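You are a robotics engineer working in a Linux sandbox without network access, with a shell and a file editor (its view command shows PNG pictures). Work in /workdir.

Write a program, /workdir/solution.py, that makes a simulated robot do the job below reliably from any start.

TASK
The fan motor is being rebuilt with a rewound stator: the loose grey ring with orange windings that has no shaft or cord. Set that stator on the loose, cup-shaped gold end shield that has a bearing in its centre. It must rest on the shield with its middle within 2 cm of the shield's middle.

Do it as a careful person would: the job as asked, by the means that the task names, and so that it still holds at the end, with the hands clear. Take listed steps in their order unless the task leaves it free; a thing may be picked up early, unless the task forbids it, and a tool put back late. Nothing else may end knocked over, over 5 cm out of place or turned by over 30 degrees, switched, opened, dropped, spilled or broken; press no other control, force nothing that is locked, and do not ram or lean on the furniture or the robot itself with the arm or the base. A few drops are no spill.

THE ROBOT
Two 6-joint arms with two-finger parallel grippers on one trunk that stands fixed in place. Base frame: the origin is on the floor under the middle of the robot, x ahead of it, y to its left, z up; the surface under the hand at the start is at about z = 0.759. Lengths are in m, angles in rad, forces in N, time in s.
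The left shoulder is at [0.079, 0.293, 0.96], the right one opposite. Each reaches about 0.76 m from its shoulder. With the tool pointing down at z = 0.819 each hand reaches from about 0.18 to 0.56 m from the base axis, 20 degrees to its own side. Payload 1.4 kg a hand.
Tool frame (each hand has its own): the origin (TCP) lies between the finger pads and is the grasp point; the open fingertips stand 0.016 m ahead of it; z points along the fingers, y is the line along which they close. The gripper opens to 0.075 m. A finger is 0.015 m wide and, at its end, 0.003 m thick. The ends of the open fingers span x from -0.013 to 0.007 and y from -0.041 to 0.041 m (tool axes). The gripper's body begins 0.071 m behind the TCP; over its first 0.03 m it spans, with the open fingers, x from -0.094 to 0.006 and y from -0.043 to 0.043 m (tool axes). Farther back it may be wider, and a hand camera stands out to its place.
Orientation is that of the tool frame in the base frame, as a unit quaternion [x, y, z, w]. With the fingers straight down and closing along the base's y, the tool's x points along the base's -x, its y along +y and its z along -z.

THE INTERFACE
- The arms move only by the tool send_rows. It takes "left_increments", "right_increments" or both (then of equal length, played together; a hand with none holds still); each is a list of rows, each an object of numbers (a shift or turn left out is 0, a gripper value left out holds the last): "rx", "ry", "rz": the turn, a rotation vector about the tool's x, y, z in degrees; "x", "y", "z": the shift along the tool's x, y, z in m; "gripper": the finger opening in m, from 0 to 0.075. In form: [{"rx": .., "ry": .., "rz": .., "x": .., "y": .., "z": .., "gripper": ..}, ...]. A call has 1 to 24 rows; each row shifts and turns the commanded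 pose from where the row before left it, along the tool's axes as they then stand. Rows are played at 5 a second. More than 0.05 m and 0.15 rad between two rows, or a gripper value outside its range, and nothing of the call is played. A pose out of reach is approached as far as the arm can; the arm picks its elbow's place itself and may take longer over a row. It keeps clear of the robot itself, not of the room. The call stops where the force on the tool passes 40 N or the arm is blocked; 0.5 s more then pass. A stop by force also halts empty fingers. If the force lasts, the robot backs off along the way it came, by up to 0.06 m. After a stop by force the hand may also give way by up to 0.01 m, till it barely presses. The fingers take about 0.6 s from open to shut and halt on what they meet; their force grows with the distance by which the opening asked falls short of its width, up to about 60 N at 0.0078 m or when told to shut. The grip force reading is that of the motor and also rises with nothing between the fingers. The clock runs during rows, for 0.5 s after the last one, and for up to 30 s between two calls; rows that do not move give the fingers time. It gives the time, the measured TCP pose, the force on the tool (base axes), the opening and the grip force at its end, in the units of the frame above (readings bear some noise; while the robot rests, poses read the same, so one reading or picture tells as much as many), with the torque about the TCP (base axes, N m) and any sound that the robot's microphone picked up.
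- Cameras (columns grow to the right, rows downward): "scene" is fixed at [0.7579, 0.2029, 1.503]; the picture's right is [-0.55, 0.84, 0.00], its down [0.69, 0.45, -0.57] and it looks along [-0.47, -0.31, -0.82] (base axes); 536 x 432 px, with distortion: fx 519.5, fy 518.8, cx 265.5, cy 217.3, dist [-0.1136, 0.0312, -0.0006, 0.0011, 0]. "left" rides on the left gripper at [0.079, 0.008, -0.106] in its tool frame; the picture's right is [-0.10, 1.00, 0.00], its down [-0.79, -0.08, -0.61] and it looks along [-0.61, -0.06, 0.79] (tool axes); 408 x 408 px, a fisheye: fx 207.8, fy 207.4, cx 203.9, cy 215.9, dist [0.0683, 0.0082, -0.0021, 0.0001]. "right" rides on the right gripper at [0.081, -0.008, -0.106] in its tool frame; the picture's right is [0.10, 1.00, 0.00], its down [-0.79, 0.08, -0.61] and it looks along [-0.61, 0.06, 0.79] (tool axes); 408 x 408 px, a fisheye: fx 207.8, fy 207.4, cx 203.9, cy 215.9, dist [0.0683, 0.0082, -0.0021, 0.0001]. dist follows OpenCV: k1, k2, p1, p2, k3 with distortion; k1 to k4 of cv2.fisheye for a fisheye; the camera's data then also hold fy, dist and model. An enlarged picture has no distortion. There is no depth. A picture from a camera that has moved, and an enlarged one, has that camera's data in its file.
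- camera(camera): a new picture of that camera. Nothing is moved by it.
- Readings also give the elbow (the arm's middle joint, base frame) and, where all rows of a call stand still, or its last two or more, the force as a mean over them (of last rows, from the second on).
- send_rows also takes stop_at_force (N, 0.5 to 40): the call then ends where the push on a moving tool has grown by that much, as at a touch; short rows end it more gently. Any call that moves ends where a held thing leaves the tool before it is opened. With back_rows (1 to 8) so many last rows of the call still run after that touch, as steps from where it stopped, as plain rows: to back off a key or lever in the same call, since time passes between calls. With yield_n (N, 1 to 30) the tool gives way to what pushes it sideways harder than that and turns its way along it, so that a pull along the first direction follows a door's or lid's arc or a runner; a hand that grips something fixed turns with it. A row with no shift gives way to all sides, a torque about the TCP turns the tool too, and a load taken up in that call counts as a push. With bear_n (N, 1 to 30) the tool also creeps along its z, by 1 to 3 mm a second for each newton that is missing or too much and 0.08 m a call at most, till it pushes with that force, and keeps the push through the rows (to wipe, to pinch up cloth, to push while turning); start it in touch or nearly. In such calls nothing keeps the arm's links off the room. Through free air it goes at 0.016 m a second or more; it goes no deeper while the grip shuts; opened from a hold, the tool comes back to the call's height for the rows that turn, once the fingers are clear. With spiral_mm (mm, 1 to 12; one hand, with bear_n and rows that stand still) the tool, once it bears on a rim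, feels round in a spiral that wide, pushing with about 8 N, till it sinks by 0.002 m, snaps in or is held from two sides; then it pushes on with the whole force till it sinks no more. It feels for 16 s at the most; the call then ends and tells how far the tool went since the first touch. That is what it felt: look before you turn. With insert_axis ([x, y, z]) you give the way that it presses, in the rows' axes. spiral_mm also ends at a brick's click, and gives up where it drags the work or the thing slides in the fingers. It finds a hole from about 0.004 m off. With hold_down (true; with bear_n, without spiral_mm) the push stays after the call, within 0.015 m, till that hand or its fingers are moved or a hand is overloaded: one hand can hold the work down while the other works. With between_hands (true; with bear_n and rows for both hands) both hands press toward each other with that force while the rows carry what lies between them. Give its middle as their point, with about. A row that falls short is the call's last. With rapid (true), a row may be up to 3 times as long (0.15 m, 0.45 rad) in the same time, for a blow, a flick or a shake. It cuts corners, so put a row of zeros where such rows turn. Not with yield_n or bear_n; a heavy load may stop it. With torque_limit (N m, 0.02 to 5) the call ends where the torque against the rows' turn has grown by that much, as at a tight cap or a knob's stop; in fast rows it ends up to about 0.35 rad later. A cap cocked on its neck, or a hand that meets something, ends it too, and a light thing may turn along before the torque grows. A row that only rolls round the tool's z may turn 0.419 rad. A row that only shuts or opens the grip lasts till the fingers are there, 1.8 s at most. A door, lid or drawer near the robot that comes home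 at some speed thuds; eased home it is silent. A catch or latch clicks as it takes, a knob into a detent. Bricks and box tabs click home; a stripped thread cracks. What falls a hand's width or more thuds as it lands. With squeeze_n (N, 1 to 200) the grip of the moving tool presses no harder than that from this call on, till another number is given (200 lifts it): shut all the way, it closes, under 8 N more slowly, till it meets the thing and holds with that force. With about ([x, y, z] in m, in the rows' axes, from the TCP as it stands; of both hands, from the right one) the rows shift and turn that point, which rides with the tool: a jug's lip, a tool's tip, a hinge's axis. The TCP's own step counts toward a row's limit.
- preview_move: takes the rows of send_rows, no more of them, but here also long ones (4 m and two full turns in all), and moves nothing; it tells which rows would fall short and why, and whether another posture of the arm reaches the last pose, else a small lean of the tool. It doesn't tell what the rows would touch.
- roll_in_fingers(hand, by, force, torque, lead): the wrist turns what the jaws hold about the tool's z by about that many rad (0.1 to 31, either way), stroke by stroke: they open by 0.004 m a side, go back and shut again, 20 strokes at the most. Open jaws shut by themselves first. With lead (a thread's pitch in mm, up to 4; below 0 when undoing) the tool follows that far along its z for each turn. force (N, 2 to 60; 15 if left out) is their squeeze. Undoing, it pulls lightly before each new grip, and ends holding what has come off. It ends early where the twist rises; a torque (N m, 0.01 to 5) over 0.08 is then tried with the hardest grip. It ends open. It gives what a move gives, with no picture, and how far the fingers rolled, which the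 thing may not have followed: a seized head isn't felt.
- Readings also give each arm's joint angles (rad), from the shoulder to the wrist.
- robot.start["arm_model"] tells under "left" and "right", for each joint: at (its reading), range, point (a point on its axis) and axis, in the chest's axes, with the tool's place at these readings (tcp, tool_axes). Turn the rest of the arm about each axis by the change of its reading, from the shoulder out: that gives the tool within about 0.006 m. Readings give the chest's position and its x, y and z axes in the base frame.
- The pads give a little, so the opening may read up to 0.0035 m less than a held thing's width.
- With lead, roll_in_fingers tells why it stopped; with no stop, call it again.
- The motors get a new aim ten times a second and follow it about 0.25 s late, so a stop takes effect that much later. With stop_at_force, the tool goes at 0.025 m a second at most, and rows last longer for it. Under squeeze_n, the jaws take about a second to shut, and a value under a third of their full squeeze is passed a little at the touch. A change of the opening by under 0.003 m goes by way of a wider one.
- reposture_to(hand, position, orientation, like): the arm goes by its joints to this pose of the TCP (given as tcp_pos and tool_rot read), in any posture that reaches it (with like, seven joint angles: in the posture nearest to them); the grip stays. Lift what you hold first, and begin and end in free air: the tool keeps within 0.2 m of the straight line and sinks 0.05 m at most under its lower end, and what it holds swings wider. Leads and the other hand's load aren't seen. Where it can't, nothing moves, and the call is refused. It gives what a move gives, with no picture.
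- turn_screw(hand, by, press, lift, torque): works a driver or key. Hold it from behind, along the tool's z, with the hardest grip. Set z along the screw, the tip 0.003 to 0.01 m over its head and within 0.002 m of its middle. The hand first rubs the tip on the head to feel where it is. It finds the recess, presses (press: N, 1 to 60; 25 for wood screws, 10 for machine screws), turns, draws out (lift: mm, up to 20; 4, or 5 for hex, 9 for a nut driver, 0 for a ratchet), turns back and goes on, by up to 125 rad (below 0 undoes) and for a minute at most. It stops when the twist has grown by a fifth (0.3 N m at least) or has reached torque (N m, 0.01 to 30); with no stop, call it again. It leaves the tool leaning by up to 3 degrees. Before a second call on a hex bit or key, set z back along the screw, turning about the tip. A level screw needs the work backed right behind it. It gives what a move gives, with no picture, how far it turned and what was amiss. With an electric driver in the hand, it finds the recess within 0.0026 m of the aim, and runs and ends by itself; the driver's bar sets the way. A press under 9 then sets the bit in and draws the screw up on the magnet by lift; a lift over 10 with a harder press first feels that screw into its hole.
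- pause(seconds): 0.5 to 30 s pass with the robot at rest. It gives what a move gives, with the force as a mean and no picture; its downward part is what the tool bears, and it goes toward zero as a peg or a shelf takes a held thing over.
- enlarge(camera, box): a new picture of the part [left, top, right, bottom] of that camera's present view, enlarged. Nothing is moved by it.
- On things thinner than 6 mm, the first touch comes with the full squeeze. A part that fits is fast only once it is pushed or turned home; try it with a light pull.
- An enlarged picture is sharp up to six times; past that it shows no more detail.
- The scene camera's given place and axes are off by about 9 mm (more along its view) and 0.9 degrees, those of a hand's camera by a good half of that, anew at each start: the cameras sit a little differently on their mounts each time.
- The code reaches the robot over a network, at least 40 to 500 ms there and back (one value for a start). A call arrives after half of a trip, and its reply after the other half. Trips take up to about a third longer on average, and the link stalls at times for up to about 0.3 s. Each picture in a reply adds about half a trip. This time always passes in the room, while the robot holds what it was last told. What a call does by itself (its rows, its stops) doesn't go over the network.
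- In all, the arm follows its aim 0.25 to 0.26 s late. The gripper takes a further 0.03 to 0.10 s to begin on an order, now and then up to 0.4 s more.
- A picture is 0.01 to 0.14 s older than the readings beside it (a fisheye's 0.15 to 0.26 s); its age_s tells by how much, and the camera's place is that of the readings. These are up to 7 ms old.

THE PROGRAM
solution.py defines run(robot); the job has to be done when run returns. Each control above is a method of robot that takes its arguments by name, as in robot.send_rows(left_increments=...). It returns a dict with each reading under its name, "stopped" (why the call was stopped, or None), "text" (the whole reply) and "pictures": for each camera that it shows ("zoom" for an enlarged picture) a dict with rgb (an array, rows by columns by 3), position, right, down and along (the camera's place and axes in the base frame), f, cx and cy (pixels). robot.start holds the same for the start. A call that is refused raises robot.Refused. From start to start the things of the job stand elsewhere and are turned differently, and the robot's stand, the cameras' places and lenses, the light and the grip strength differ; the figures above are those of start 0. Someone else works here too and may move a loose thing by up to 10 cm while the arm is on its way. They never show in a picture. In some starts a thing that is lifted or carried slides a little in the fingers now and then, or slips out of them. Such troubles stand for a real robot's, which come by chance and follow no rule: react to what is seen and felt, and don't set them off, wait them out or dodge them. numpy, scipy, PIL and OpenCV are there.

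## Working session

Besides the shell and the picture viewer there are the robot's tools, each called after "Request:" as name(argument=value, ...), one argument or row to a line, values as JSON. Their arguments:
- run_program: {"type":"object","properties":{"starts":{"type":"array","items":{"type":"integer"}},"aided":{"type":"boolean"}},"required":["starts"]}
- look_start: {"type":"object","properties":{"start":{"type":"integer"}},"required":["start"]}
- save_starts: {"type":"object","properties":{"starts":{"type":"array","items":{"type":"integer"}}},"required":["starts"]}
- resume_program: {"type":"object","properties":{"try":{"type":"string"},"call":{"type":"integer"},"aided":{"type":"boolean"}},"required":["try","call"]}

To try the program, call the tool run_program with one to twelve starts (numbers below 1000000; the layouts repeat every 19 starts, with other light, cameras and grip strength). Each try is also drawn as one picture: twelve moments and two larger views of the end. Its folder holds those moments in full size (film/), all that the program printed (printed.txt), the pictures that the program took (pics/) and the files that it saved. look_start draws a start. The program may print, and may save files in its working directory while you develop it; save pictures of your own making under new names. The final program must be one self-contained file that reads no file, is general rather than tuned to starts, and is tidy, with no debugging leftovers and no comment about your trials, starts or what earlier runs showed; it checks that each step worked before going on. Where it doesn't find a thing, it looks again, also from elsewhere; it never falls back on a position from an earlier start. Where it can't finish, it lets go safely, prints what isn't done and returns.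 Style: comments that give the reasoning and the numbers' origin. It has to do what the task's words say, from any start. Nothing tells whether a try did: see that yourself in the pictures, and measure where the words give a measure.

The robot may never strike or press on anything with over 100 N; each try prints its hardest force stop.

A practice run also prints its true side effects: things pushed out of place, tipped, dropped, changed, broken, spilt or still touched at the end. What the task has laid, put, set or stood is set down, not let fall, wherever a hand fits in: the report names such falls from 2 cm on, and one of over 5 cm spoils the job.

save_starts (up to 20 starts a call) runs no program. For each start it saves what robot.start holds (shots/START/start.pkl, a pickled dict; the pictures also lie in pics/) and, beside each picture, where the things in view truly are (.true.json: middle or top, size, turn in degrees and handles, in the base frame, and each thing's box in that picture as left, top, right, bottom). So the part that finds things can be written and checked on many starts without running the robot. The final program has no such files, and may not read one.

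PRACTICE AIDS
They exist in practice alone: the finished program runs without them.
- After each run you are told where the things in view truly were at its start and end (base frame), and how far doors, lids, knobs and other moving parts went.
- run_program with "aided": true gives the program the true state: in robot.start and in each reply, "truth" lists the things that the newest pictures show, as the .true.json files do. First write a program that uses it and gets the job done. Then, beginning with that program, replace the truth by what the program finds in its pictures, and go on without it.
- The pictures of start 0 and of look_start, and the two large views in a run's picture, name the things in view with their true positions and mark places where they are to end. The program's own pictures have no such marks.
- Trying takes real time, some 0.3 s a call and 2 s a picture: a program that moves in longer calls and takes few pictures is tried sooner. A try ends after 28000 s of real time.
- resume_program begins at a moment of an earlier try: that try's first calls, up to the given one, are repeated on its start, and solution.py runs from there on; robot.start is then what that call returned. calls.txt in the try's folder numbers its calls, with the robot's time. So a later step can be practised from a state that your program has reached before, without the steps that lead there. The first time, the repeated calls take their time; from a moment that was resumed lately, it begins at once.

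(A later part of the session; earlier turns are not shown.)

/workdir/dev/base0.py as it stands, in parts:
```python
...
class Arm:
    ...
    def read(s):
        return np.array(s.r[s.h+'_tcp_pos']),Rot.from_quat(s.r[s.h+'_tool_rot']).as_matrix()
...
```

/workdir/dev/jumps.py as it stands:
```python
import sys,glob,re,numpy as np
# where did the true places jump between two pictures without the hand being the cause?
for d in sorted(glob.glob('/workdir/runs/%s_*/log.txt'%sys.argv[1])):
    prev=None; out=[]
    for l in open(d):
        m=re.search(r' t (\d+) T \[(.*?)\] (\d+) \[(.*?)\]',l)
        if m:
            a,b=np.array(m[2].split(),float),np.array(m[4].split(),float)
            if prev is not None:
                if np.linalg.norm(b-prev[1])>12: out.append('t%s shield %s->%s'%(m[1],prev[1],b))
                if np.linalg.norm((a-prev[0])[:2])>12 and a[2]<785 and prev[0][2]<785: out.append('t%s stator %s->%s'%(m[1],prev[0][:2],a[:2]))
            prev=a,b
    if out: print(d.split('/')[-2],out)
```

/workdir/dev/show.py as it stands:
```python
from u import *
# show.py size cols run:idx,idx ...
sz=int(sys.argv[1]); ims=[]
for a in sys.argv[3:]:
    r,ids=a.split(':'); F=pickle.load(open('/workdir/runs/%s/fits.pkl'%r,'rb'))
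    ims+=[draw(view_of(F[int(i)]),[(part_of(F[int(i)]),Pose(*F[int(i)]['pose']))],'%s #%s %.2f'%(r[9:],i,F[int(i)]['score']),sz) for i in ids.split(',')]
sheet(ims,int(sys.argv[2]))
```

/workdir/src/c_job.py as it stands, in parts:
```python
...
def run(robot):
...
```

Request:
run_program(
  starts=[114,115,116,117,118,119,120,121,122,123],
  aided=true,
)

```text
start 114: the program ran to its end; ended at 86 s after 70 calls; force stops 0; side effects: none; picture: runs/020_start114/film.png
truly, at the start (base frame, m): rewound stator middle [0.558, -0.098, 0.782], turned 14.0 degrees; front end shield middle [0.45, 0.059, 0.771], turned 143.0 degrees; long self-tapping screw middle [0.58, 0.169, 0.763], turned -109.0 degrees; plain yoke clamp middle [0.629, 0.175, 0.763], turned 67.0 degrees; worn bearing middle [0.52, 0.367, 0.763], turned -45.0 degrees; left front guard clip middle [0.464, 0.453, 0.838], turned to 90.0 degrees (shut 0.0, open 90.0); motor cover middle [0.55, 0.46, 0.865], turned 42.0 degrees
truly, at the end (base frame, m): rewound stator middle [0.454, 0.062, 0.79], turned 35.0 degrees; front end shield middle [0.454, 0.062, 0.771], turned 141.0 degrees; long self-tapping screw middle [0.58, 0.169, 0.763], turned -109.0 degrees; motor screw middle [0.617, 0.188, 0.763], turned 138.0 degrees; plain yoke clamp middle [0.629, 0.175, 0.763], turned 67.0 degrees; worn bearing middle [0.52, 0.367, 0.763], turned -45.0 degrees; left front guard clip middle [0.464, 0.453, 0.838], turned to 90.0 degrees (shut 0.0, open 90.0); cross-head screwdriver middle [0.832, 0.164, 0.771], turned 88.0 degrees; motor screw middle [0.645, 0.393, 0.763], turned 148.0 degrees; steel-bushed yoke clamp middle [0.838, 0.056, 0.763], turned 5.0 degrees; motor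 screw middle [0.664, 0.388, 0.763], turned -22.0 degrees; right front guard clip middle [0.659, 0.407, 0.815], turned to 90.0 degrees (shut 0.0, open 90.0); motor cover middle [0.55, 0.46, 0.865], turned 42.0 degrees; rear end shield middle [0.769, 0.328, 0.797], turned -46.0 degrees; wound stator middle [0.791, 0.305, 0.797], turned -46.0 degrees; rotor shaft middle [0.794, 0.303, 0.797], turned to 0.0 degrees (shut 0.0, open 360.0)
truly, parts that move: left front guard clip turns from 0 (shut) to 90 (open) degrees: 90 at the start, 90 to 90 on the way, 90 at the end; rotor shaft turns from 0 (shut) to 360 (open) degrees: 0 at the start, 0 to 0 on the way, 0 at the end; right front guard clip turns from 0 (shut) to 90 (open) degrees: 90 at the start, 90 to 90 on the way, 90 at the end
choose_posture right lean 32 yaw 23
enter True
Done: the stator rests in the end shield, 1 mm off its middle.

start 115: the program ran to its end; ended at 78 s after 67 calls; force stops 0; side effects: none; picture: runs/020_start115/film.png
truly, at the start (base frame, m): rewound stator middle [0.268, -0.387, 0.782], turned 124.0 degrees; front end shield middle [0.309, -0.171, 0.771], turned -149.0 degrees; plain yoke clamp middle [0.568, -0.271, 0.763], turned 22.0 degrees; left front guard clip middle [0.648, 0.042, 0.838], turned to 90.0 degrees (shut 0.0, open 90.0)
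truly, at the end (base frame, m): rewound stator middle [0.313, -0.168, 0.79], turned 171.0 degrees; front end shield middle [0.313, -0.168, 0.771], turned -147.0 degrees; plain yoke clamp middle [0.568, -0.271, 0.763], turned 22.0 degrees; motor cover middle [0.714, -0.014, 0.865], turned -3.0 degrees
truly, parts that move: left front guard clip turns from 0 (shut) to 90 (open) degrees: 90 at the start, 90 to 90 on the way, 90 at the end
choose_posture right lean 20 yaw -22
enter True
Done: the stator rests in the end shield, 1 mm off its middle.

start 116: the program ran to its end; ended at 81 s after 83 calls; force stops 0; side effects: none; picture: runs/020_start116/film.png
truly, at the start (base frame, m): rewound stator middle [0.625, -0.107, 0.782], turned 2.0 degrees; front end shield middle [0.359, 0.123, 0.771], turned -68.0 degrees; left front guard clip middle [0.499, 0.488, 0.838], turned to 90.0 degrees (shut 0.0, open 90.0); worn bearing middle [0.555, 0.402, 0.763], turned -45.0 degrees; plain yoke clamp middle [0.664, 0.21, 0.763], turned 67.0 degrees
truly, at the end (base frame, m): rewound stator middle [0.361, 0.127, 0.79], turned 36.0 degrees; front end shield middle [0.361, 0.126, 0.771], turned -69.0 degrees; long self-tapping screw middle [0.615, 0.204, 0.763], turned -109.0 degrees; motor screw middle [0.652, 0.224, 0.763], turned 138.0 degrees; plain yoke clamp middle [0.664, 0.21, 0.763], turned 67.0 degrees; left front guard clip middle [0.499, 0.488, 0.838], turned to 90.0 degrees (shut 0.0, open 90.0); motor cover middle [0.585, 0.495, 0.865], turned 42.0 degrees
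truly, parts that move: left front guard clip turns from 0 (shut) to 90 (open) degrees: 90 at the start, 90 to 90 on the way, 90 at the end; meter switch turns from 0 (shut) to 90 (open) degrees: 0 at the start, 0 to 0 on the way, 0 at the end; right front guard clip turns from 0 (shut) to 90 (open) degrees: 90 at the start, 90 to 90 on the way, 90 at the end
choose_posture right lean 40 yaw 20
enter True
Done: the stator rests in the end shield, 2 mm off its middle.

start 117: the program ran to its end; ended at 89 s after 78 calls; force stops 0; side effects: none; picture: runs/020_start117/film.png
truly, at the start (base frame, m): rewound stator middle [0.532, -0.202, 0.782], turned 99.0 degrees; front end shield middle [0.369, 0.151, 0.771], turned 75.0 degrees; long self-tapping screw middle [0.58, 0.169, 0.763], turned -109.0 degrees; motor screw middle [0.617, 0.188, 0.763], turned 138.0 degrees; plain yoke clamp middle [0.629, 0.175, 0.763], turned 67.0 degrees; worn bearing middle [0.52, 0.367, 0.763], turned -45.0 degrees; left front guard clip middle [0.464, 0.453, 0.838], turned to 90.0 degrees (shut 0.0, open 90.0); motor cover middle [0.55, 0.46, 0.865], turned 42.0 degrees
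truly, at the end (base frame, m): rewound stator middle [0.369, 0.15, 0.79], turned 134.0 degrees; front end shield middle [0.369, 0.15, 0.771], turned 74.0 degrees; long self-tapping screw middle [0.58, 0.169, 0.763], turned -109.0 degrees; motor screw middle [0.617, 0.188, 0.763], turned 138.0 degrees; plain yoke clamp middle [0.629, 0.175, 0.763], turned 67.0 degrees; worn bearing middle [0.52, 0.367, 0.763], turned -45.0 degrees; left front guard clip middle [0.464, 0.453, 0.838], turned to 90.0 degrees (shut 0.0, open 90.0); motor cover middle [0.55, 0.46, 0.865], turned 42.0 degrees; fibre spacer middle [0.697, 0.251, 0.761], turned -70.0 degrees; right front guard clip middle [0.659, 0.407, 0.815], turned to 90.0 degrees (shut 0.0, open 90.0); motor cowl middle [0.597, 0.464, 0.815], turned -50.0 degrees
truly, parts that move: left front guard clip turns from 0 (shut) to 90 (open) degrees: 90 at the start, 90 to 90 on the way, 90 at the end; meter switch turns from 0 (shut) to 90 (open) degrees: 0 at the start, 0 to 0 on the way, 0 at the end; right front guard clip turns from 0 (shut) to 90 (open) degrees: 90 at the start, 90 to 90 on the way, 90 at the end
choose_posture right lean 36 yaw 13
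enter True
Done: the stator rests in the end shield, 2 mm off its middle.

start 118: the program ran to its end; ended at 67 s after 65 calls; force stops 0; side effects: none; picture: runs/020_start118/film.png
truly, at the start (base frame, m): rewound stator middle [0.274, -0.399, 0.782], turned 143.0 degrees; front end shield middle [0.248, -0.113, 0.771], turned 42.0 degrees; plain yoke clamp middle [0.568, -0.271, 0.763], turned 22.0 degrees; motor screw middle [0.569, -0.253, 0.763], turned 93.0 degrees; left front guard clip middle [0.648, 0.042, 0.838], turned to 90.0 degrees (shut 0.0, open 90.0); worn bearing middle [0.627, -0.058, 0.763], turned -90.0 degrees
truly, at the end (base frame, m): rewound stator middle [0.251, -0.109, 0.79], turned -153.0 degrees; front end shield middle [0.251, -0.109, 0.771], turned 43.0 degrees; motor screw middle [0.569, -0.253, 0.763], turned 93.0 degrees; plain yoke clamp middle [0.568, -0.271, 0.763], turned 22.0 degrees; worn bearing middle [0.627, -0.058, 0.763], turned -90.0 degrees; left front guard clip middle [0.648, 0.042, 0.838], turned to 90.0 degrees (shut 0.0, open 90.0)
truly, parts that move: left front guard clip turns from 0 (shut) to 90 (open) degrees: 90 at the start, 90 to 90 on the way, 90 at the end; meter switch turns from 0 (shut) to 90 (open) degrees: 0 at the start, 0 to 0 on the way, 0 at the end
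choose_posture right lean 20 yaw -23
enter True
Done: the stator rests in the end shield, 1 mm off its middle.

start 119: the program ran to its end; ended at 137 s after 128 calls; force stops 0; side effects: none; picture: runs/020_start119/film.png
truly, at the start (base frame, m): rewound stator middle [0.272, -0.358, 0.782], turned 74.0 degrees; front end shield middle [0.282, -0.109, 0.771], turned -175.0 degrees; plain yoke clamp middle [0.568, -0.271, 0.763], turned 22.0 degrees; left front guard clip middle [0.648, 0.042, 0.838], turned to 90.0 degrees (shut 0.0, open 90.0); steel-bushed yoke clamp middle [0.632, -0.504, 0.763], turned -40.0 degrees
truly, at the end (base frame, m): rewound stator middle [0.286, -0.105, 0.79], turned 146.0 degrees; front end shield middle [0.286, -0.106, 0.771], turned -173.0 degrees; long self-tapping screw middle [0.529, -0.24, 0.763], turned -154.0 degrees; motor screw middle [0.569, -0.253, 0.763], turned 93.0 degrees; plain yoke clamp middle [0.568, -0.271, 0.763], turned 22.0 degrees; left front guard clip middle [0.648, 0.042, 0.838], turned to 90.0 degrees (shut 0.0, open 90.0); motor cover middle [0.714, -0.014, 0.865], turned -3.0 degrees
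truly, parts that move: left front guard clip turns from 0 (shut) to 90 (open) degrees: 90 at the start, 90 to 90 on the way, 90 at the end; right front guard clip turns from 0 (shut) to 90 (open) degrees: 90 at the start, 90 to 90 on the way, 90 at the end
choose_posture right lean 20 yaw -35
Setback: the stator has slid in the fingers.
choose_posture right lean 20 yaw 25
enter True
Done: the stator rests in the end shield, 1 mm off its middle.

start 120: the program ran to its end; ended at 96 s after 66 calls; force stops 0; side effects: none; picture: runs/020_start120/film.png
truly, at the start (base frame, m): rewound stator middle [0.374, -0.421, 0.782], turned -112.0 degrees; front end shield middle [0.27, -0.202, 0.771], turned 132.0 degrees; plain yoke clamp middle [0.568, -0.271, 0.763], turned 22.0 degrees; motor screw middle [0.569, -0.253, 0.763], turned 93.0 degrees; worn bearing middle [0.627, -0.058, 0.763], turned -90.0 degrees; lead ends middle [0.664, -0.418, 0.761], turned -90.0 degrees; cross-head screwdriver middle [0.705, -0.422, 0.771], turned 43.0 degrees
truly, at the end (base frame, m): rewound stator middle [0.273, -0.201, 0.79], turned -72.0 degrees; front end shield middle [0.272, -0.201, 0.771], turned 131.0 degrees; motor screw middle [0.569, -0.253, 0.763], turned 93.0 degrees; plain yoke clamp middle [0.568, -0.271, 0.763], turned 22.0 degrees; worn bearing middle [0.627, -0.058, 0.763], turned -90.0 degrees
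truly, parts that move: meter switch turns from 0 (shut) to 90 (open) degrees: 0 at the start, 0 to 0 on the way, 0 at the end; rotor shaft turns from 0 (shut) to 360 (open) degrees: 0 at the start, 0 to 0 on the way, 0 at the end
choose_posture right lean 20 yaw -18
enter True
Done: the stator rests in the end shield, 1 mm off its middle.

start 121: the program ran to its end; ended at 102 s after 87 calls; force stops 0; side effects: none; picture: runs/020_start121/film.png
truly, at the start (base frame, m): rewound stator middle [0.215, -0.377, 0.782], turned 171.0 degrees; front end shield middle [0.259, -0.176, 0.771], turned -155.0 degrees; plain yoke clamp middle [0.568, -0.271, 0.763], turned 22.0 degrees
truly, at the end (base frame, m): rewound stator middle [0.263, -0.174, 0.79], turned -116.0 degrees; front end shield middle [0.262, -0.174, 0.771], turned -157.0 degrees; plain yoke clamp middle [0.568, -0.271, 0.763], turned 22.0 degrees
choose_posture right lean -10 yaw -41
enter True
Done: the stator rests in the end shield, 1 mm off its middle.

start 122: the program ran to its end; ended at 88 s after 83 calls; force stops 0; side effects: none; picture: runs/020_start122/film.png
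truly, at the start (base frame, m): rewound stator middle [0.232, -0.461, 0.782], turned 142.0 degrees; front end shield middle [0.339, -0.056, 0.771], turned -50.0 degrees; plain yoke clamp middle [0.568, -0.271, 0.763], turned 22.0 degrees; motor screw middle [0.569, -0.253, 0.763], turned 93.0 degrees; worn bearing middle [0.627, -0.058, 0.763], turned -90.0 degrees; motor cover middle [0.714, -0.014, 0.865], turned -3.0 degrees
truly, at the end (base frame, m): rewound stator middle [0.343, -0.054, 0.79], turned -121.0 degrees; front end shield middle [0.342, -0.055, 0.771], turned -48.0 degrees; long self-tapping screw middle [0.529, -0.24, 0.763], turned -154.0 degrees; worn bearing middle [0.627, -0.058, 0.763], turned -90.0 degrees; left front guard clip middle [0.648, 0.042, 0.838], turned to 90.0 degrees (shut 0.0, open 90.0); motor screw middle [0.569, -0.253, 0.763], turned 93.0 degrees; plain yoke clamp middle [0.568, -0.271, 0.763], turned 22.0 degrees; motor cover middle [0.714, -0.014, 0.865], turned -3.0 degrees; fibre spacer middle [0.67, -0.265, 0.761], turned -115.0 degrees; motor cowl middle [0.75, -0.044, 0.815], turned -95.0 degrees; right front guard clip middle [0.754, -0.128, 0.815], turned to 90.0 degrees (shut 0.0, open 90.0)
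truly, parts that move: meter switch turns from 0 (shut) to 90 (open) degrees: 0 at the start, 0 to 0 on the way, 0 at the end; right front guard clip turns from 0 (shut) to 90 (open) degrees: 90 at the start, 90 to 90 on the way, 90 at the end; left front guard clip turns from 0 (shut) to 90 (open) degrees: 90 at the start, 90 to 90 on the way, 90 at the end
choose_posture right lean 20 yaw -61
enter True
Done: the stator rests in the end shield, 1 mm off its middle.

start 123: the program ran to its end; ended at 144 s after 112 calls; force stops 0; side effects: none; picture: runs/020_start123/film.png
truly, at the start (base frame, m): rewound stator middle [0.231, -0.455, 0.782], turned 165.0 degrees; front end shield middle [0.363, -0.173, 0.771], turned -5.0 degrees; plain yoke clamp middle [0.568, -0.271, 0.763], turned 22.0 degrees; steel-bushed yoke clamp middle [0.632, -0.504, 0.763], turned -40.0 degrees; left front guard clip middle [0.648, 0.042, 0.838], turned to 90.0 degrees (shut 0.0, open 90.0); cross-head screwdriver middle [0.705, -0.422, 0.771], turned 43.0 degrees; green motor lead middle [0.716, -0.354, 0.768]
truly, at the end (base frame, m): rewound stator middle [0.367, -0.172, 0.79], turned -104.0 degrees; front end shield middle [0.366, -0.172, 0.771], turned -3.0 degrees; long self-tapping screw middle [0.529, -0.241, 0.763], turned -154.0 degrees; plain yoke clamp middle [0.568, -0.271, 0.763], turned 22.0 degrees; motor cover middle [0.714, -0.014, 0.865], turned -3.0 degrees; right front guard clip middle [0.754, -0.128, 0.815], turned to 90.0 degrees (shut 0.0, open 90.0); motor cowl middle [0.75, -0.045, 0.815], turned -95.0 degrees; green motor lead middle [0.716, -0.354, 0.768]; rear end shield middle [0.776, -0.262, 0.797], turned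 -91.0 degrees; cross-head screwdriver middle [0.705, -0.422, 0.771], turned 43.0 degrees; wound stator middle [0.774, -0.294, 0.797], turned -91.0 degrees; rotor shaft middle [0.775, -0.297, 0.797], turned to 0.0 degrees (shut 0.0, open 360.0); steel-bushed yoke clamp middle [0.632, -0.504, 0.763], turned -40.0 degrees
truly, parts that move: left front guard clip turns from 0 (shut) to 90 (open) degrees: 90 at the start, 90 to 90 on the way, 90 at the end; meter switch turns from 0 (shut) to 90 (open) degrees: 0 at the start, 0 to 0 on the way, 0 at the end; rotor shaft turns from 0 (shut) to 360 (open) degrees: 0 at the start, 0 to 0 on the way, 0 at the end; right front guard clip turns from 0 (shut) to 90 (open) degrees: 90 at the start, 90 to 90 on the way, 90 at the end
choose_posture right lean 20 yaw -40
Setback: the stator is no longer under the hand.
choose_posture right lean 20 yaw -75
enter True
Done: the stator rests in the end shield, 1 mm off its middle.
```

```bash
cd /workdir && head -16 runs/020_start123/log.txt | cut -c1-160; grep -B6 -A8 Setback runs/020_start119/log.txt | cut -c1-150; cd dev; python3 - <<'E'
import re,subprocess
L=open('../runs/020_start123/log.txt').read().split('Setback')[0]
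ids=re.findall(r'#(\d+)',L)[-4:]
subprocess.run(['python3','show.py','300','4','020_start123:'+','.join(ids)])
E
```

```text
   #0 locate stator 0.76 at [ 251.7 -475.3  791. ] moved [-7.3 -4.3  9. ] tilt 0 cpu 0.7 t 0 T [ 231. -455.  782.] 0 [ 363. -173.]
   #1 locate shield 0.70 at [ 371.4 -177.9  786.1] moved [-1.6  2.1  3.1] tilt 3 cpu 0.6 t 5 T [ 231. -455.  782.] 0 [ 363. -173.]
choose_posture right lean 20 yaw -40
calibrate [  75.7   -8.7 -105.2] score 0.94
   #2 locate stator 0.63 at [ 235.8 -473.4  785.4] moved [-23.2  -4.3   3.4] tilt 4 cpu 0.9 t 12 T [ 231. -455.  782.] 0 [ 363. -173.]
   #3 track stator 0.61 at [ 228.3 -468.9  787.9] moved [-0.9 -1.3  1.4] tilt 0 cpu 0.1 t 19 T [ 231. -455.  782.] 0 [ 363. -173.]
   #4 track stator 0.43 at [ 237.9 -473.8  781. ] moved [ 9.5 -5.2 -6.8] tilt 7 cpu 11.6 t 22 T [ 231. -455.  782.] 0 [ 363. -173.]
Setback: the stator is no longer under the hand.
   #5 locate stator 0.69 at [ 227.9 -468.9  787.9] moved [-1.1  2.1  5.9] tilt 1 cpu 1.0 t 41 T [ 231. -455.  782.] 0 [ 363. -173.]
   #6 locate shield 0.30 at [ 390.6 -200.7  774.8] moved [20.6 15.3 -8.2] tilt 3 cpu 2.7 t 41 T [ 231. -455.  782.] 0 [ 363. -173.]
   #7 locate shield 0.26 at [ 220.9 -481.8  808.2] moved [-17.1  31.2  25.2] tilt 5 cpu 4.6 t 47 T [ 231. -455.  782.] 0 [ 363. -173.]
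   #8 locate shield 0.25 at [ 169.2 -337.6  809.2] moved [-23.8 -28.6  26.2] tilt 6 cpu 4.3 t 53 T [ 231. -455.  782.] 0 [ 363. -173.]
   #9 locate shield 0.27 at [ 233.7 -466.4  742.5] moved [ 31.7 -34.4 -40.5] tilt 3 cpu 5.0 t 58 T [ 231. -455.  782.] 0 [ 363. -173.]
   #10 locate shield 0.62 at [ 385.4 -202.   798. ] moved [ -5.6 -10.   15. ] tilt 0 cpu 0.5 t 64 T [ 231. -455.  782.] 0 [ 363. -173.]
choose_posture right lean 20 yaw -75
calibrate [  75.7   -8.7 -105. ] score 0.95
   #10 locate shield 0.61 at [ 280.6 -101.2  786.4] moved [ 2.3 33.8  3.4] tilt 1 cpu 0.6 t 39 T [ 311. -120.  820.] 1 [ 282. -109.]
heading_for 42
   #11 track stator 0.72 at [310.6 -74.7 824.6] moved [ 0.5  0.6 -1.9] tilt 2 cpu 0.1 t 42 T [313. -85. 820.] 3 [ 282. -109.]
see_held off [2.7 0.  5.2] turned 2.6 opening 61.2
   #12 locate shield 0.71 at [ 279.2 -100.3  788.7] moved [0.2 0.9 1.6] tilt 0 cpu 0.8 t 42 T [313. -85. 820.] 3 [ 282. -109.]
   #13 track stator 0.70 at [ 275.9 -100.7  819.4] moved [ 0.   0.1 -3.3] tilt 6 cpu 0.1 t 46 T [ 280. -111.  818.] 6 [ 282. -109.]
Setback: the stator has slid in the fingers.
heading_for 25
set_down [ 279.  -198.1  759.9]
   #14 locate stator 0.67 at [ 278.6 -198.2  784.6] moved [-1.4 -0.2  2.6] tilt 1 cpu 0.9 t 68 T [ 279. -204.  782.] 0 [ 282. -109.]
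   #15 locate shield 0.55 at [651.5 540.6 781.1] moved [-3.5  0.6 -1.9] tilt 0 cpu 3.6 t 68 T [ 279. -204.  782.] 0 [ 282. -109.]
   #16 locate shield 0.32 at [767.4 128.7 791.5] moved [13.4 -6.3  8.5] tilt 1 cpu 2.9 t 68 T [ 279. -204.  782.] 0 [ 282. -109.]
   #17 locate shield 0.39 at [678.4 457.4 757.3] moved [ 38.4  19.4 -25.7] tilt 1 cpu 3.0 t 68 T [ 279. -204.  782.] 0 [ 282. -109.]
   #18 locate shield 0.68 at [ 278.6 -103.9  787. ] moved [ 1.6 -1.9  4. ] tilt 0 cpu 0.6 t 82 T [ 279. -204.  782.] 0 [ 282. -109.]
choose_posture right lean 20 yaw 25
```

View /workdir/dev/a.png

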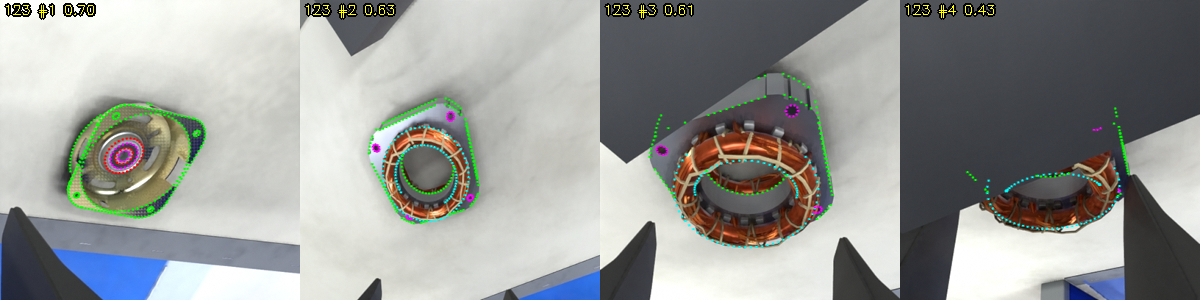

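Request:
run_program(
  starts=[124,125,126,127,128,129,130,131,132],
  aided=true,
)

```text
start 124: the program ran to its end; ended at 82 s after 81 calls; force stops 0; side effects: none; picture: runs/021_start124/film.png
truly, at the start (base frame, m): rewound stator middle [0.525, -0.15, 0.782], turned -46.0 degrees; front end shield middle [0.457, -0.005, 0.771], turned -10.0 degrees; worn bearing middle [0.59, 0.367, 0.763], turned -45.0 degrees; plain yoke clamp middle [0.699, 0.175, 0.763], turned 67.0 degrees; left front guard clip middle [0.534, 0.453, 0.838], turned to 90.0 degrees (shut 0.0, open 90.0)
truly, at the end (base frame, m): rewound stator middle [0.462, -0.003, 0.79], turned -27.0 degrees; front end shield middle [0.46, -0.003, 0.771], turned -12.0 degrees; plain yoke clamp middle [0.699, 0.175, 0.763], turned 67.0 degrees; worn bearing middle [0.59, 0.367, 0.763], turned -45.0 degrees
truly, parts that move: left front guard clip turns from 0 (shut) to 90 (open) degrees: 90 at the start, 90 to 90 on the way, 90 at the end
choose_posture right lean 24 yaw 20
enter True
Done: the stator rests in the end shield, 2 mm off its middle.

start 125: the program ran to its end; ended at 114 s after 85 calls; force stops 0; side effects: none; picture: runs/021_start125/film.png
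truly, at the start (base frame, m): rewound stator middle [0.542, -0.175, 0.782], turned -168.0 degrees; front end shield middle [0.448, 0.051, 0.771], turned -177.0 degrees; plain yoke clamp middle [0.629, 0.175, 0.763], turned 67.0 degrees; worn bearing middle [0.52, 0.367, 0.763], turned -45.0 degrees; left front guard clip middle [0.464, 0.453, 0.838], turned to 90.0 degrees (shut 0.0, open 90.0)
truly, at the end (base frame, m): rewound stator middle [0.448, 0.05, 0.79], turned -137.0 degrees; front end shield middle [0.448, 0.05, 0.771], turned -178.0 degrees; plain yoke clamp middle [0.629, 0.175, 0.763], turned 67.0 degrees; worn bearing middle [0.52, 0.367, 0.763], turned -45.0 degrees; green motor lead middle [0.792, 0.221, 0.768]; left front guard clip middle [0.464, 0.453, 0.838], turned to 90.0 degrees (shut 0.0, open 90.0); cross-head screwdriver middle [0.832, 0.164, 0.771], turned 88.0 degrees; steel-bushed yoke clamp middle [0.838, 0.056, 0.763], turned 5.0 degrees; motor cover middle [0.55, 0.46, 0.865], turned 42.0 degrees; right front guard clip middle [0.659, 0.407, 0.815], turned to 90.0 degrees (shut 0.0, open 90.0); rear end shield middle [0.769, 0.328, 0.797], turned -46.0 degrees; wound stator middle [0.791, 0.305, 0.797], turned -46.0 degrees; rotor shaft middle [0.794, 0.303, 0.797], turned to 0.0 degrees (shut 0.0, open 360.0)
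truly, parts that move: left front guard clip turns from 0 (shut) to 90 (open) degrees: 90 at the start, 90 to 90 on the way, 90 at the end; meter switch turns from 0 (shut) to 90 (open) degrees: 0 at the start, 0 to 0 on the way, 0 at the end; right front guard clip turns from 0 (shut) to 90 (open) degrees: 90 at the start, 90 to 90 on the way, 90 at the end; rotor shaft turns from 0 (shut) to 360 (open) degrees: 0 at the start, 0 to 0 on the way, 0 at the end
choose_posture right lean 24 yaw 13
enter True
Done: the stator rests in the end shield, 1 mm off its middle.

start 126: the program ran to its end; ended at 102 s after 73 calls; force stops 0; side effects: none; picture: runs/021_start126/film.png
truly, at the start (base frame, m): rewound stator middle [0.62, -0.037, 0.782], turned 9.0 degrees; front end shield middle [0.39, 0.035, 0.771], turned 50.0 degrees; long self-tapping screw middle [0.65, 0.169, 0.763], turned -109.0 degrees; left front guard clip middle [0.534, 0.453, 0.838], turned to 90.0 degrees (shut 0.0, open 90.0); worn bearing middle [0.59, 0.367, 0.763], turned -45.0 degrees; motor screw middle [0.687, 0.188, 0.763], turned 138.0 degrees; plain yoke clamp middle [0.699, 0.175, 0.763], turned 67.0 degrees
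truly, at the end (base frame, m): rewound stator middle [0.397, 0.039, 0.79], turned 29.0 degrees; front end shield middle [0.396, 0.039, 0.771], turned 46.0 degrees; long self-tapping screw middle [0.65, 0.169, 0.763], turned -109.0 degrees; motor screw middle [0.687, 0.188, 0.763], turned 138.0 degrees; plain yoke clamp middle [0.699, 0.175, 0.763], turned 67.0 degrees; worn bearing middle [0.59, 0.367, 0.763], turned -45.0 degrees; left front guard clip middle [0.534, 0.453, 0.838], turned to 90.0 degrees (shut 0.0, open 90.0)
truly, parts that move: left front guard clip turns from 0 (shut) to 90 (open) degrees: 90 at the start, 90 to 90 on the way, 90 at the end; rotor shaft turns from 0 (shut) to 360 (open) degrees: 0 at the start, 0 to 0 on the way, 0 at the end
choose_posture right lean 48 yaw 26
enter True
Done: the stator rests in the end shield, 2 mm off its middle.

start 127: the program ran to its end; ended at 116 s after 106 calls; force stops 0; side effects: none; picture: runs/021_start127/film.png
truly, at the start (base frame, m): rewound stator middle [0.456, -0.07, 0.782], turned -48.0 degrees; front end shield middle [0.414, 0.11, 0.771], turned -16.0 degrees; left front guard clip middle [0.464, 0.453, 0.838], turned to 90.0 degrees (shut 0.0, open 90.0); worn bearing middle [0.52, 0.367, 0.763], turned -45.0 degrees; plain yoke clamp middle [0.629, 0.175, 0.763], turned 67.0 degrees; motor cover middle [0.55, 0.46, 0.865], turned 42.0 degrees
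truly, at the end (base frame, m): rewound stator middle [0.419, 0.108, 0.79], turned -28.0 degrees; front end shield middle [0.417, 0.108, 0.771], turned -13.0 degrees; long self-tapping screw middle [0.58, 0.169, 0.763], turned -109.0 degrees; motor screw middle [0.617, 0.188, 0.763], turned 138.0 degrees; plain yoke clamp middle [0.629, 0.175, 0.763], turned 67.0 degrees; lead ends middle [0.8, 0.139, 0.761], turned -45.0 degrees; green motor lead middle [0.792, 0.221, 0.768]; rear end shield middle [0.769, 0.328, 0.797], turned -46.0 degrees; cross-head screwdriver middle [0.832, 0.164, 0.771], turned 88.0 degrees; wound stator middle [0.791, 0.305, 0.797], turned -46.0 degrees; rotor shaft middle [0.794, 0.303, 0.797], turned to 0.0 degrees (shut 0.0, open 360.0); steel-bushed yoke clamp middle [0.838, 0.056, 0.763], turned 5.0 degrees
truly, parts that move: left front guard clip turns from 0 (shut) to 90 (open) degrees: 90 at the start, 90 to 90 on the way, 90 at the end; right front guard clip turns from 0 (shut) to 90 (open) degrees: 90 at the start, 90 to 90 on the way, 90 at the end; rotor shaft turns from 0 (shut) to 360 (open) degrees: 0 at the start, 0 to 0 on the way, 0 at the end
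choose_posture left lean 24 yaw -44
Setback: the stator is not in the fingers.
choose_posture left lean 20 yaw -44
enter True
Done: the stator rests in the end shield, 2 mm off its middle.

start 128: the program ran to its end; ended at 213 s after 161 calls; force stops 0; side effects: none; picture: runs/021_start128/film.png
truly, at the start (base frame, m): rewound stator middle [0.575, -0.176, 0.782], turned -75.0 degrees; front end shield middle [0.401, 0.084, 0.771], turned 141.0 degrees; long self-tapping screw middle [0.58, 0.169, 0.763], turned -109.0 degrees; plain yoke clamp middle [0.629, 0.175, 0.763], turned 67.0 degrees; worn bearing middle [0.52, 0.367, 0.763], turned -45.0 degrees; left front guard clip middle [0.464, 0.453, 0.838], turned to 90.0 degrees (shut 0.0, open 90.0); motor cover middle [0.55, 0.46, 0.865], turned 42.0 degrees
truly, at the end (base frame, m): rewound stator middle [0.414, 0.093, 0.793], turned -26.0 degrees; front end shield middle [0.414, 0.093, 0.771], turned 141.0 degrees; long self-tapping screw middle [0.58, 0.169, 0.763], turned -109.0 degrees; plain yoke clamp middle [0.629, 0.175, 0.763], turned 67.0 degrees; worn bearing middle [0.52, 0.367, 0.763], turned -45.0 degrees; left front guard clip middle [0.464, 0.453, 0.838], turned to 90.0 degrees (shut 0.0, open 90.0); motor cover middle [0.55, 0.46, 0.865], turned 42.0 degrees; right front guard clip middle [0.659, 0.407, 0.815], turned to 90.0 degrees (shut 0.0, open 90.0); green motor lead middle [0.792, 0.221, 0.768]; motor cowl middle [0.597, 0.464, 0.815], turned -50.0 degrees; cross-head screwdriver middle [0.832, 0.164, 0.771], turned 88.0 degrees
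truly, parts that move: left front guard clip turns from 0 (shut) to 90 (open) degrees: 90 at the start, 90 to 90 on the way, 90 at the end; meter switch turns from 0 (shut) to 90 (open) degrees: 0 at the start, 0 to 0 on the way, 0 at the end; right front guard clip turns from 0 (shut) to 90 (open) degrees: 90 at the start, 90 to 90 on the way, 90 at the end; rotor shaft turns from 0 (shut) to 360 (open) degrees: 0 at the start, 0 to 0 on the way, 0 at the end
choose_posture right lean 32 yaw 12
Setback: the stator is not in the fingers.
choose_posture right lean 24 yaw 12
enter False
enter False
enter True
Done: the stator rests in the end shield, 0 mm off its middle.

start 129: the program ran to its end; ended at 73 s after 70 calls; force stops 0; side effects: none; picture: runs/021_start129/film.png
truly, at the start (base frame, m): rewound stator middle [0.561, -0.097, 0.782], turned 175.0 degrees; front end shield middle [0.439, -0.056, 0.771], turned 83.0 degrees; plain yoke clamp middle [0.629, 0.175, 0.763], turned 67.0 degrees; worn bearing middle [0.52, 0.367, 0.763], turned -45.0 degrees
truly, at the end (base frame, m): rewound stator middle [0.441, -0.054, 0.79], turned -174.0 degrees; front end shield middle [0.442, -0.054, 0.771], turned 81.0 degrees; plain yoke clamp middle [0.629, 0.175, 0.763], turned 67.0 degrees; left front guard clip middle [0.464, 0.453, 0.838], turned to 90.0 degrees (shut 0.0, open 90.0); cross-head screwdriver middle [0.832, 0.164, 0.771], turned 88.0 degrees
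truly, parts that move: left front guard clip turns from 0 (shut) to 90 (open) degrees: 90 at the start, 90 to 90 on the way, 90 at the end
choose_posture right lean 24 yaw 20
enter True
Done: the stator rests in the end shield, 1 mm off its middle.

start 130: the program ran to its end; ended at 77 s after 76 calls; force stops 0; side effects: none; picture: runs/021_start130/film.png
truly, at the start (base frame, m): rewound stator middle [0.483, -0.083, 0.782], turned 155.0 degrees; front end shield middle [0.38, 0.218, 0.771], turned -130.0 degrees; left front guard clip middle [0.499, 0.488, 0.838], turned to 90.0 degrees (shut 0.0, open 90.0); worn bearing middle [0.555, 0.402, 0.763], turned -45.0 degrees; plain yoke clamp middle [0.664, 0.211, 0.763], turned 67.0 degrees
truly, at the end (base frame, m): rewound stator middle [0.386, 0.216, 0.79], turned 180.0 degrees; front end shield middle [0.385, 0.216, 0.771], turned -133.0 degrees; long self-tapping screw middle [0.615, 0.204, 0.763], turned -109.0 degrees; left front guard clip middle [0.499, 0.488, 0.838], turned to 90.0 degrees (shut 0.0, open 90.0); plain yoke clamp middle [0.664, 0.211, 0.763], turned 67.0 degrees; motor cover middle [0.585, 0.495, 0.865], turned 42.0 degrees; motor cowl middle [0.633, 0.5, 0.815], turned -50.0 degrees; rear fan guard middle [0.621, 0.565, 0.835], turned -44.0 degrees; fan yoke middle [0.622, 0.562, 0.817], turned -6.0 degrees; fan propeller middle [0.699, 0.553, 0.841], turned 17.0 degrees; front fan guard middle [0.633, 0.568, 0.785], turned -48.0 degrees
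truly, parts that move: left front guard clip turns from 0 (shut) to 90 (open) degrees: 90 at the start, 90 to 90 on the way, 90 at the end; right front guard clip turns from 0 (shut) to 90 (open) degrees: 90 at the start, 90 to 90 on the way, 90 at the end; rotor shaft turns from 0 (shut) to 360 (open) degrees: 0 at the start, 0 to 0 on the way, 0 at the end
choose_posture left lean 36 yaw -41
enter True
Done: the stator rests in the end shield, 1 mm off its middle.

start 131: the program ran to its end; ended at 81 s after 71 calls; force stops 0; side effects: none; picture: runs/021_start131/film.png
truly, at the start (base frame, m): rewound stator middle [0.619, -0.123, 0.782], turned 120.0 degrees; front end shield middle [0.359, 0.016, 0.771], turned 76.0 degrees; motor screw middle [0.617, 0.188, 0.763], turned 138.0 degrees; plain yoke clamp middle [0.629, 0.175, 0.763], turned 67.0 degrees; worn bearing middle [0.52, 0.367, 0.763], turned -45.0 degrees; left front guard clip middle [0.464, 0.453, 0.838], turned to 90.0 degrees (shut 0.0, open 90.0); motor cover middle [0.55, 0.46, 0.865], turned 42.0 degrees
truly, at the end (base frame, m): rewound stator middle [0.363, 0.02, 0.79], turned 151.0 degrees; front end shield middle [0.363, 0.019, 0.771], turned 76.0 degrees; motor screw middle [0.617, 0.188, 0.763], turned 138.0 degrees; plain yoke clamp middle [0.629, 0.175, 0.763], turned 67.0 degrees; worn bearing middle [0.52, 0.367, 0.763], turned -45.0 degrees; left front guard clip middle [0.464, 0.453, 0.838], turned to 90.0 degrees (shut 0.0, open 90.0)
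truly, parts that move: left front guard clip turns from 0 (shut) to 90 (open) degrees: 90 at the start, 90 to 90 on the way, 90 at the end; meter switch turns from 0 (shut) to 90 (open) degrees: 0 at the start, 0 to 0 on the way, 0 at the end
choose_posture right lean 36 yaw 18
enter True
Done: the stator rests in the end shield, 2 mm off its middle.

start 132: the program ran to its end; ended at 73 s after 74 calls; force stops 0; side effects: none; picture: runs/021_start132/film.png
truly, at the start (base frame, m): rewound stator middle [0.547, -0.032, 0.782], turned 139.0 degrees; front end shield middle [0.447, 0.065, 0.771], turned 24.0 degrees; plain yoke clamp middle [0.664, 0.21, 0.763], turned 67.0 degrees; worn bearing middle [0.555, 0.402, 0.763], turned -45.0 degrees; left front guard clip middle [0.499, 0.488, 0.838], turned to 90.0 degrees (shut 0.0, open 90.0)
truly, at the end (base frame, m): rewound stator middle [0.452, 0.069, 0.79], turned 151.0 degrees; front end shield middle [0.451, 0.069, 0.771], turned 21.0 degrees; plain yoke clamp middle [0.664, 0.21, 0.763], turned 67.0 degrees; worn bearing middle [0.555, 0.402, 0.763], turned -45.0 degrees; left front guard clip middle [0.499, 0.488, 0.838], turned to 90.0 degrees (shut 0.0, open 90.0); cross-head screwdriver middle [0.868, 0.2, 0.771], turned 88.0 degrees; steel-bushed yoke clamp middle [0.874, 0.091, 0.763], turned 5.0 degrees
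truly, parts that move: left front guard clip turns from 0 (shut) to 90 (open) degrees: 90 at the start, 90 to 90 on the way, 90 at the end; right front guard clip turns from 0 (shut) to 90 (open) degrees: 90 at the start, 90 to 90 on the way, 90 at the end
choose_posture right lean 28 yaw 29
enter True
Done: the stator rests in the end shield, 1 mm off its middle.
```

```bash
cd /workdir; for s in 127 128; do echo == $s; grep -B3 -A3 Setback runs/021_start$s/log.txt | cut -c1-160; done; grep 'step_to\|enter' runs/021_start128/log.txt | cut -c1-125; tail -4 runs/021_start128/log.txt | cut -c1-160; python3 dev/jumps.py 020; python3 dev/jumps.py 021; cd dev; n=$(grep -c '#' ../runs/021_start128/log.txt); python3 show.py 400 3 021_start128:$((n-3)),$((n-2)),$((n-1))
```

```text
== 127
   #2 locate stator 0.64 at [453.  -90.  792.3] moved [ 16.5 -23.1  10.3] tilt 4 cpu 0.7 t 14 T [456. -70. 782.] 0 [414. 110.]
   #3 track stator 0.74 at [454.1 -81.4 791.4] moved [2.1 0.7 0.7] tilt 0 cpu 0.1 t 18 T [456. -70. 782.] 0 [414. 110.]
   #4 track stator 0.71 at [454.  -81.6 791.2] moved [-0.  -0.3 -0.2] tilt 0 cpu 0.2 t 22 T [456. -70. 782.] 0 [414. 110.]
Setback: the stator is not in the fingers.
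heading_for -44
set_down [454.2 -82.2 772.7]
   #5 locate stator 0.72 at [442.1 -69.9 789.5] moved [ 6.1 -3.9  7.5] tilt 0 cpu 0.6 t 46 T [456. -69. 782.] 0 [414. 110.]
== 128
   #2 locate stator 0.69 at [ 585.1 -170.3  790.3] moved [ 8.1 22.1  8.3] tilt 4 cpu 0.8 t 18 T [ 575. -176.  782.] 0 [401.  84.]
   #3 track stator 0.72 at [ 575.8 -169.5  790.2] moved [-1.8  3.5  0.9] tilt 0 cpu 0.2 t 25 T [ 575. -176.  782.] 0 [401.  84.]
   #4 track stator 0.73 at [ 576.1 -170.7  791.2] moved [ 0.2 -0.7  1.1] tilt 0 cpu 0.1 t 32 T [ 575. -176.  782.] 0 [401.  84.]
Setback: the stator is not in the fingers.
heading_for 14
set_down [ 581.9 -170.9  773.4]
   #5 locate stator 0.77 at [ 582.8 -185.5  787.1] moved [2.8 3.5 5.1] tilt 1 cpu 0.8 t 56 T [ 577. -175.  782.] 0 [401.  84.]
step_to [-5.  0. 15.] -> [-11.8  -1.5   7.1] true [-12.1   0.7  10. ] F [6.3, 6.0, -2.8] elbow 0.94
step_to [-7.  0. 11.] -> [-5.3 -0.4  9.9] true [-5.9  1.6 12. ] F [4.5, 5.0, -4.6] elbow 0.93
step_to [-5.  0.  0.] -> [-4.8  1.1  1.2] true [-5.1  2.3  4. ] F [0.4, 0.0, -3.7] elbow 0.97
step_to [ 5.  -0.6 -5.5] -> [8.3 1.5 6.2] true [7.3 2.  7. ] F [-5.5, -4.2, -3.2] elbow 0.86
enter False
step_to [-5.  0. 15.] -> [-6.7  0.3 15.9] true [-6.5  2.4 19. ] F [5.6, 6.5, -3.5] elbow 0.91
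step_to [-5.  0.  0.] -> [-2.4  0.6  2.3] true [-2.   0.6  6. ] F [1.9, 2.0, -1.3] elbow 0.96
step_to [-4.   0.  -1.7] -> [-5.3 -0.2 -0.7] true [-5.3  0.9  4. ] F [-3.5, -3.5, -3.6] elbow 0.96
step_to [ 5.   0.1 -5.5] -> [2.  0.9 2.7] true [1.8 0.3 4. ] F [-5.6, -7.3, -3.1] elbow 0.86
step_to [ 5.   0.  -5.5] -> [13.7  2.8  1.1] true [13.5  2.9  2. ] F [-1.7, -1.3, -0.8] elbow 0.84
enter False
step_to [-5.  0. 15.] -> [-3.5  0.5 19.6] true [-3.8  0.1 23. ] F [3.8, 3.7, -2.8] elbow 0.85
step_to [-5.  0.  0.] -> [-2.8  0.1  6.6] true [-2.8  0.  11. ] F [-3.1, -1.9, -1.7] elbow 0.81
step_to [-4.   0.   2.6] -> [-6.5  0.5 -0.1] true [-6.   0.2  5. ] F [-4.7, -6.4, -4.5] elbow 0.81
step_to [ 5.  -0.2 -5.5] -> [ 0.7 -0.3 -0.5] true [ 0.3 -1.   0. ] F [-5.9, -7.1, -3.8] elbow 0.70
step_to [ 3.7  0.  -5.5] -> [ -0.4  -0.  -13.2] true [ -0.6  -0.1 -13. ] F [-2.6, -1.7, -2.7] elbow 0.70
step_to [  0.6  -0.  -14.2] -> [  0.7  -0.3 -14.8] true [  0.2  -0.8 -15. ] F [5.5, 5.2, -4.4] elbow 1.03
step_to [  0.7  -0.3 -19. ] -> [  0.6  -0.1 -10.3] true [  0.2  -0.8 -12. ] F [-3.1, -4.2, -2.8] elbow 0.99
step_to [  0.6  -0.1 -16.3] -> [  1.1  -0.1 -10.8] true [  0.8   0.7 -11. ] F [-5.3, -6.5, -1.2] elbow 0.92
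step_to [  1.1  -0.1 -16.8] -> [  1.8  -0.  -12.3] true [  1.4  -0.1 -11. ] F [-1.9, -3.8, 1.5] elbow 0.92
enter True
enter True
   #58 track stator 0.67 at [411.1 110.  801.9] moved [ 2.4  0.1 -0.4] tilt 4 cpu 0.2 t 212 T [414.  93. 793.] 4 [414.  93.]
   #59 follow shield 0.77 at [411.2 110.3 792.7] moved [-0.1 -0.1 -2.3] tilt 0 cpu 0.1 t 212 T [414.  93. 793.] 4 [414.  93.]
Done: the stator rests in the end shield, 0 mm off its middle.
```

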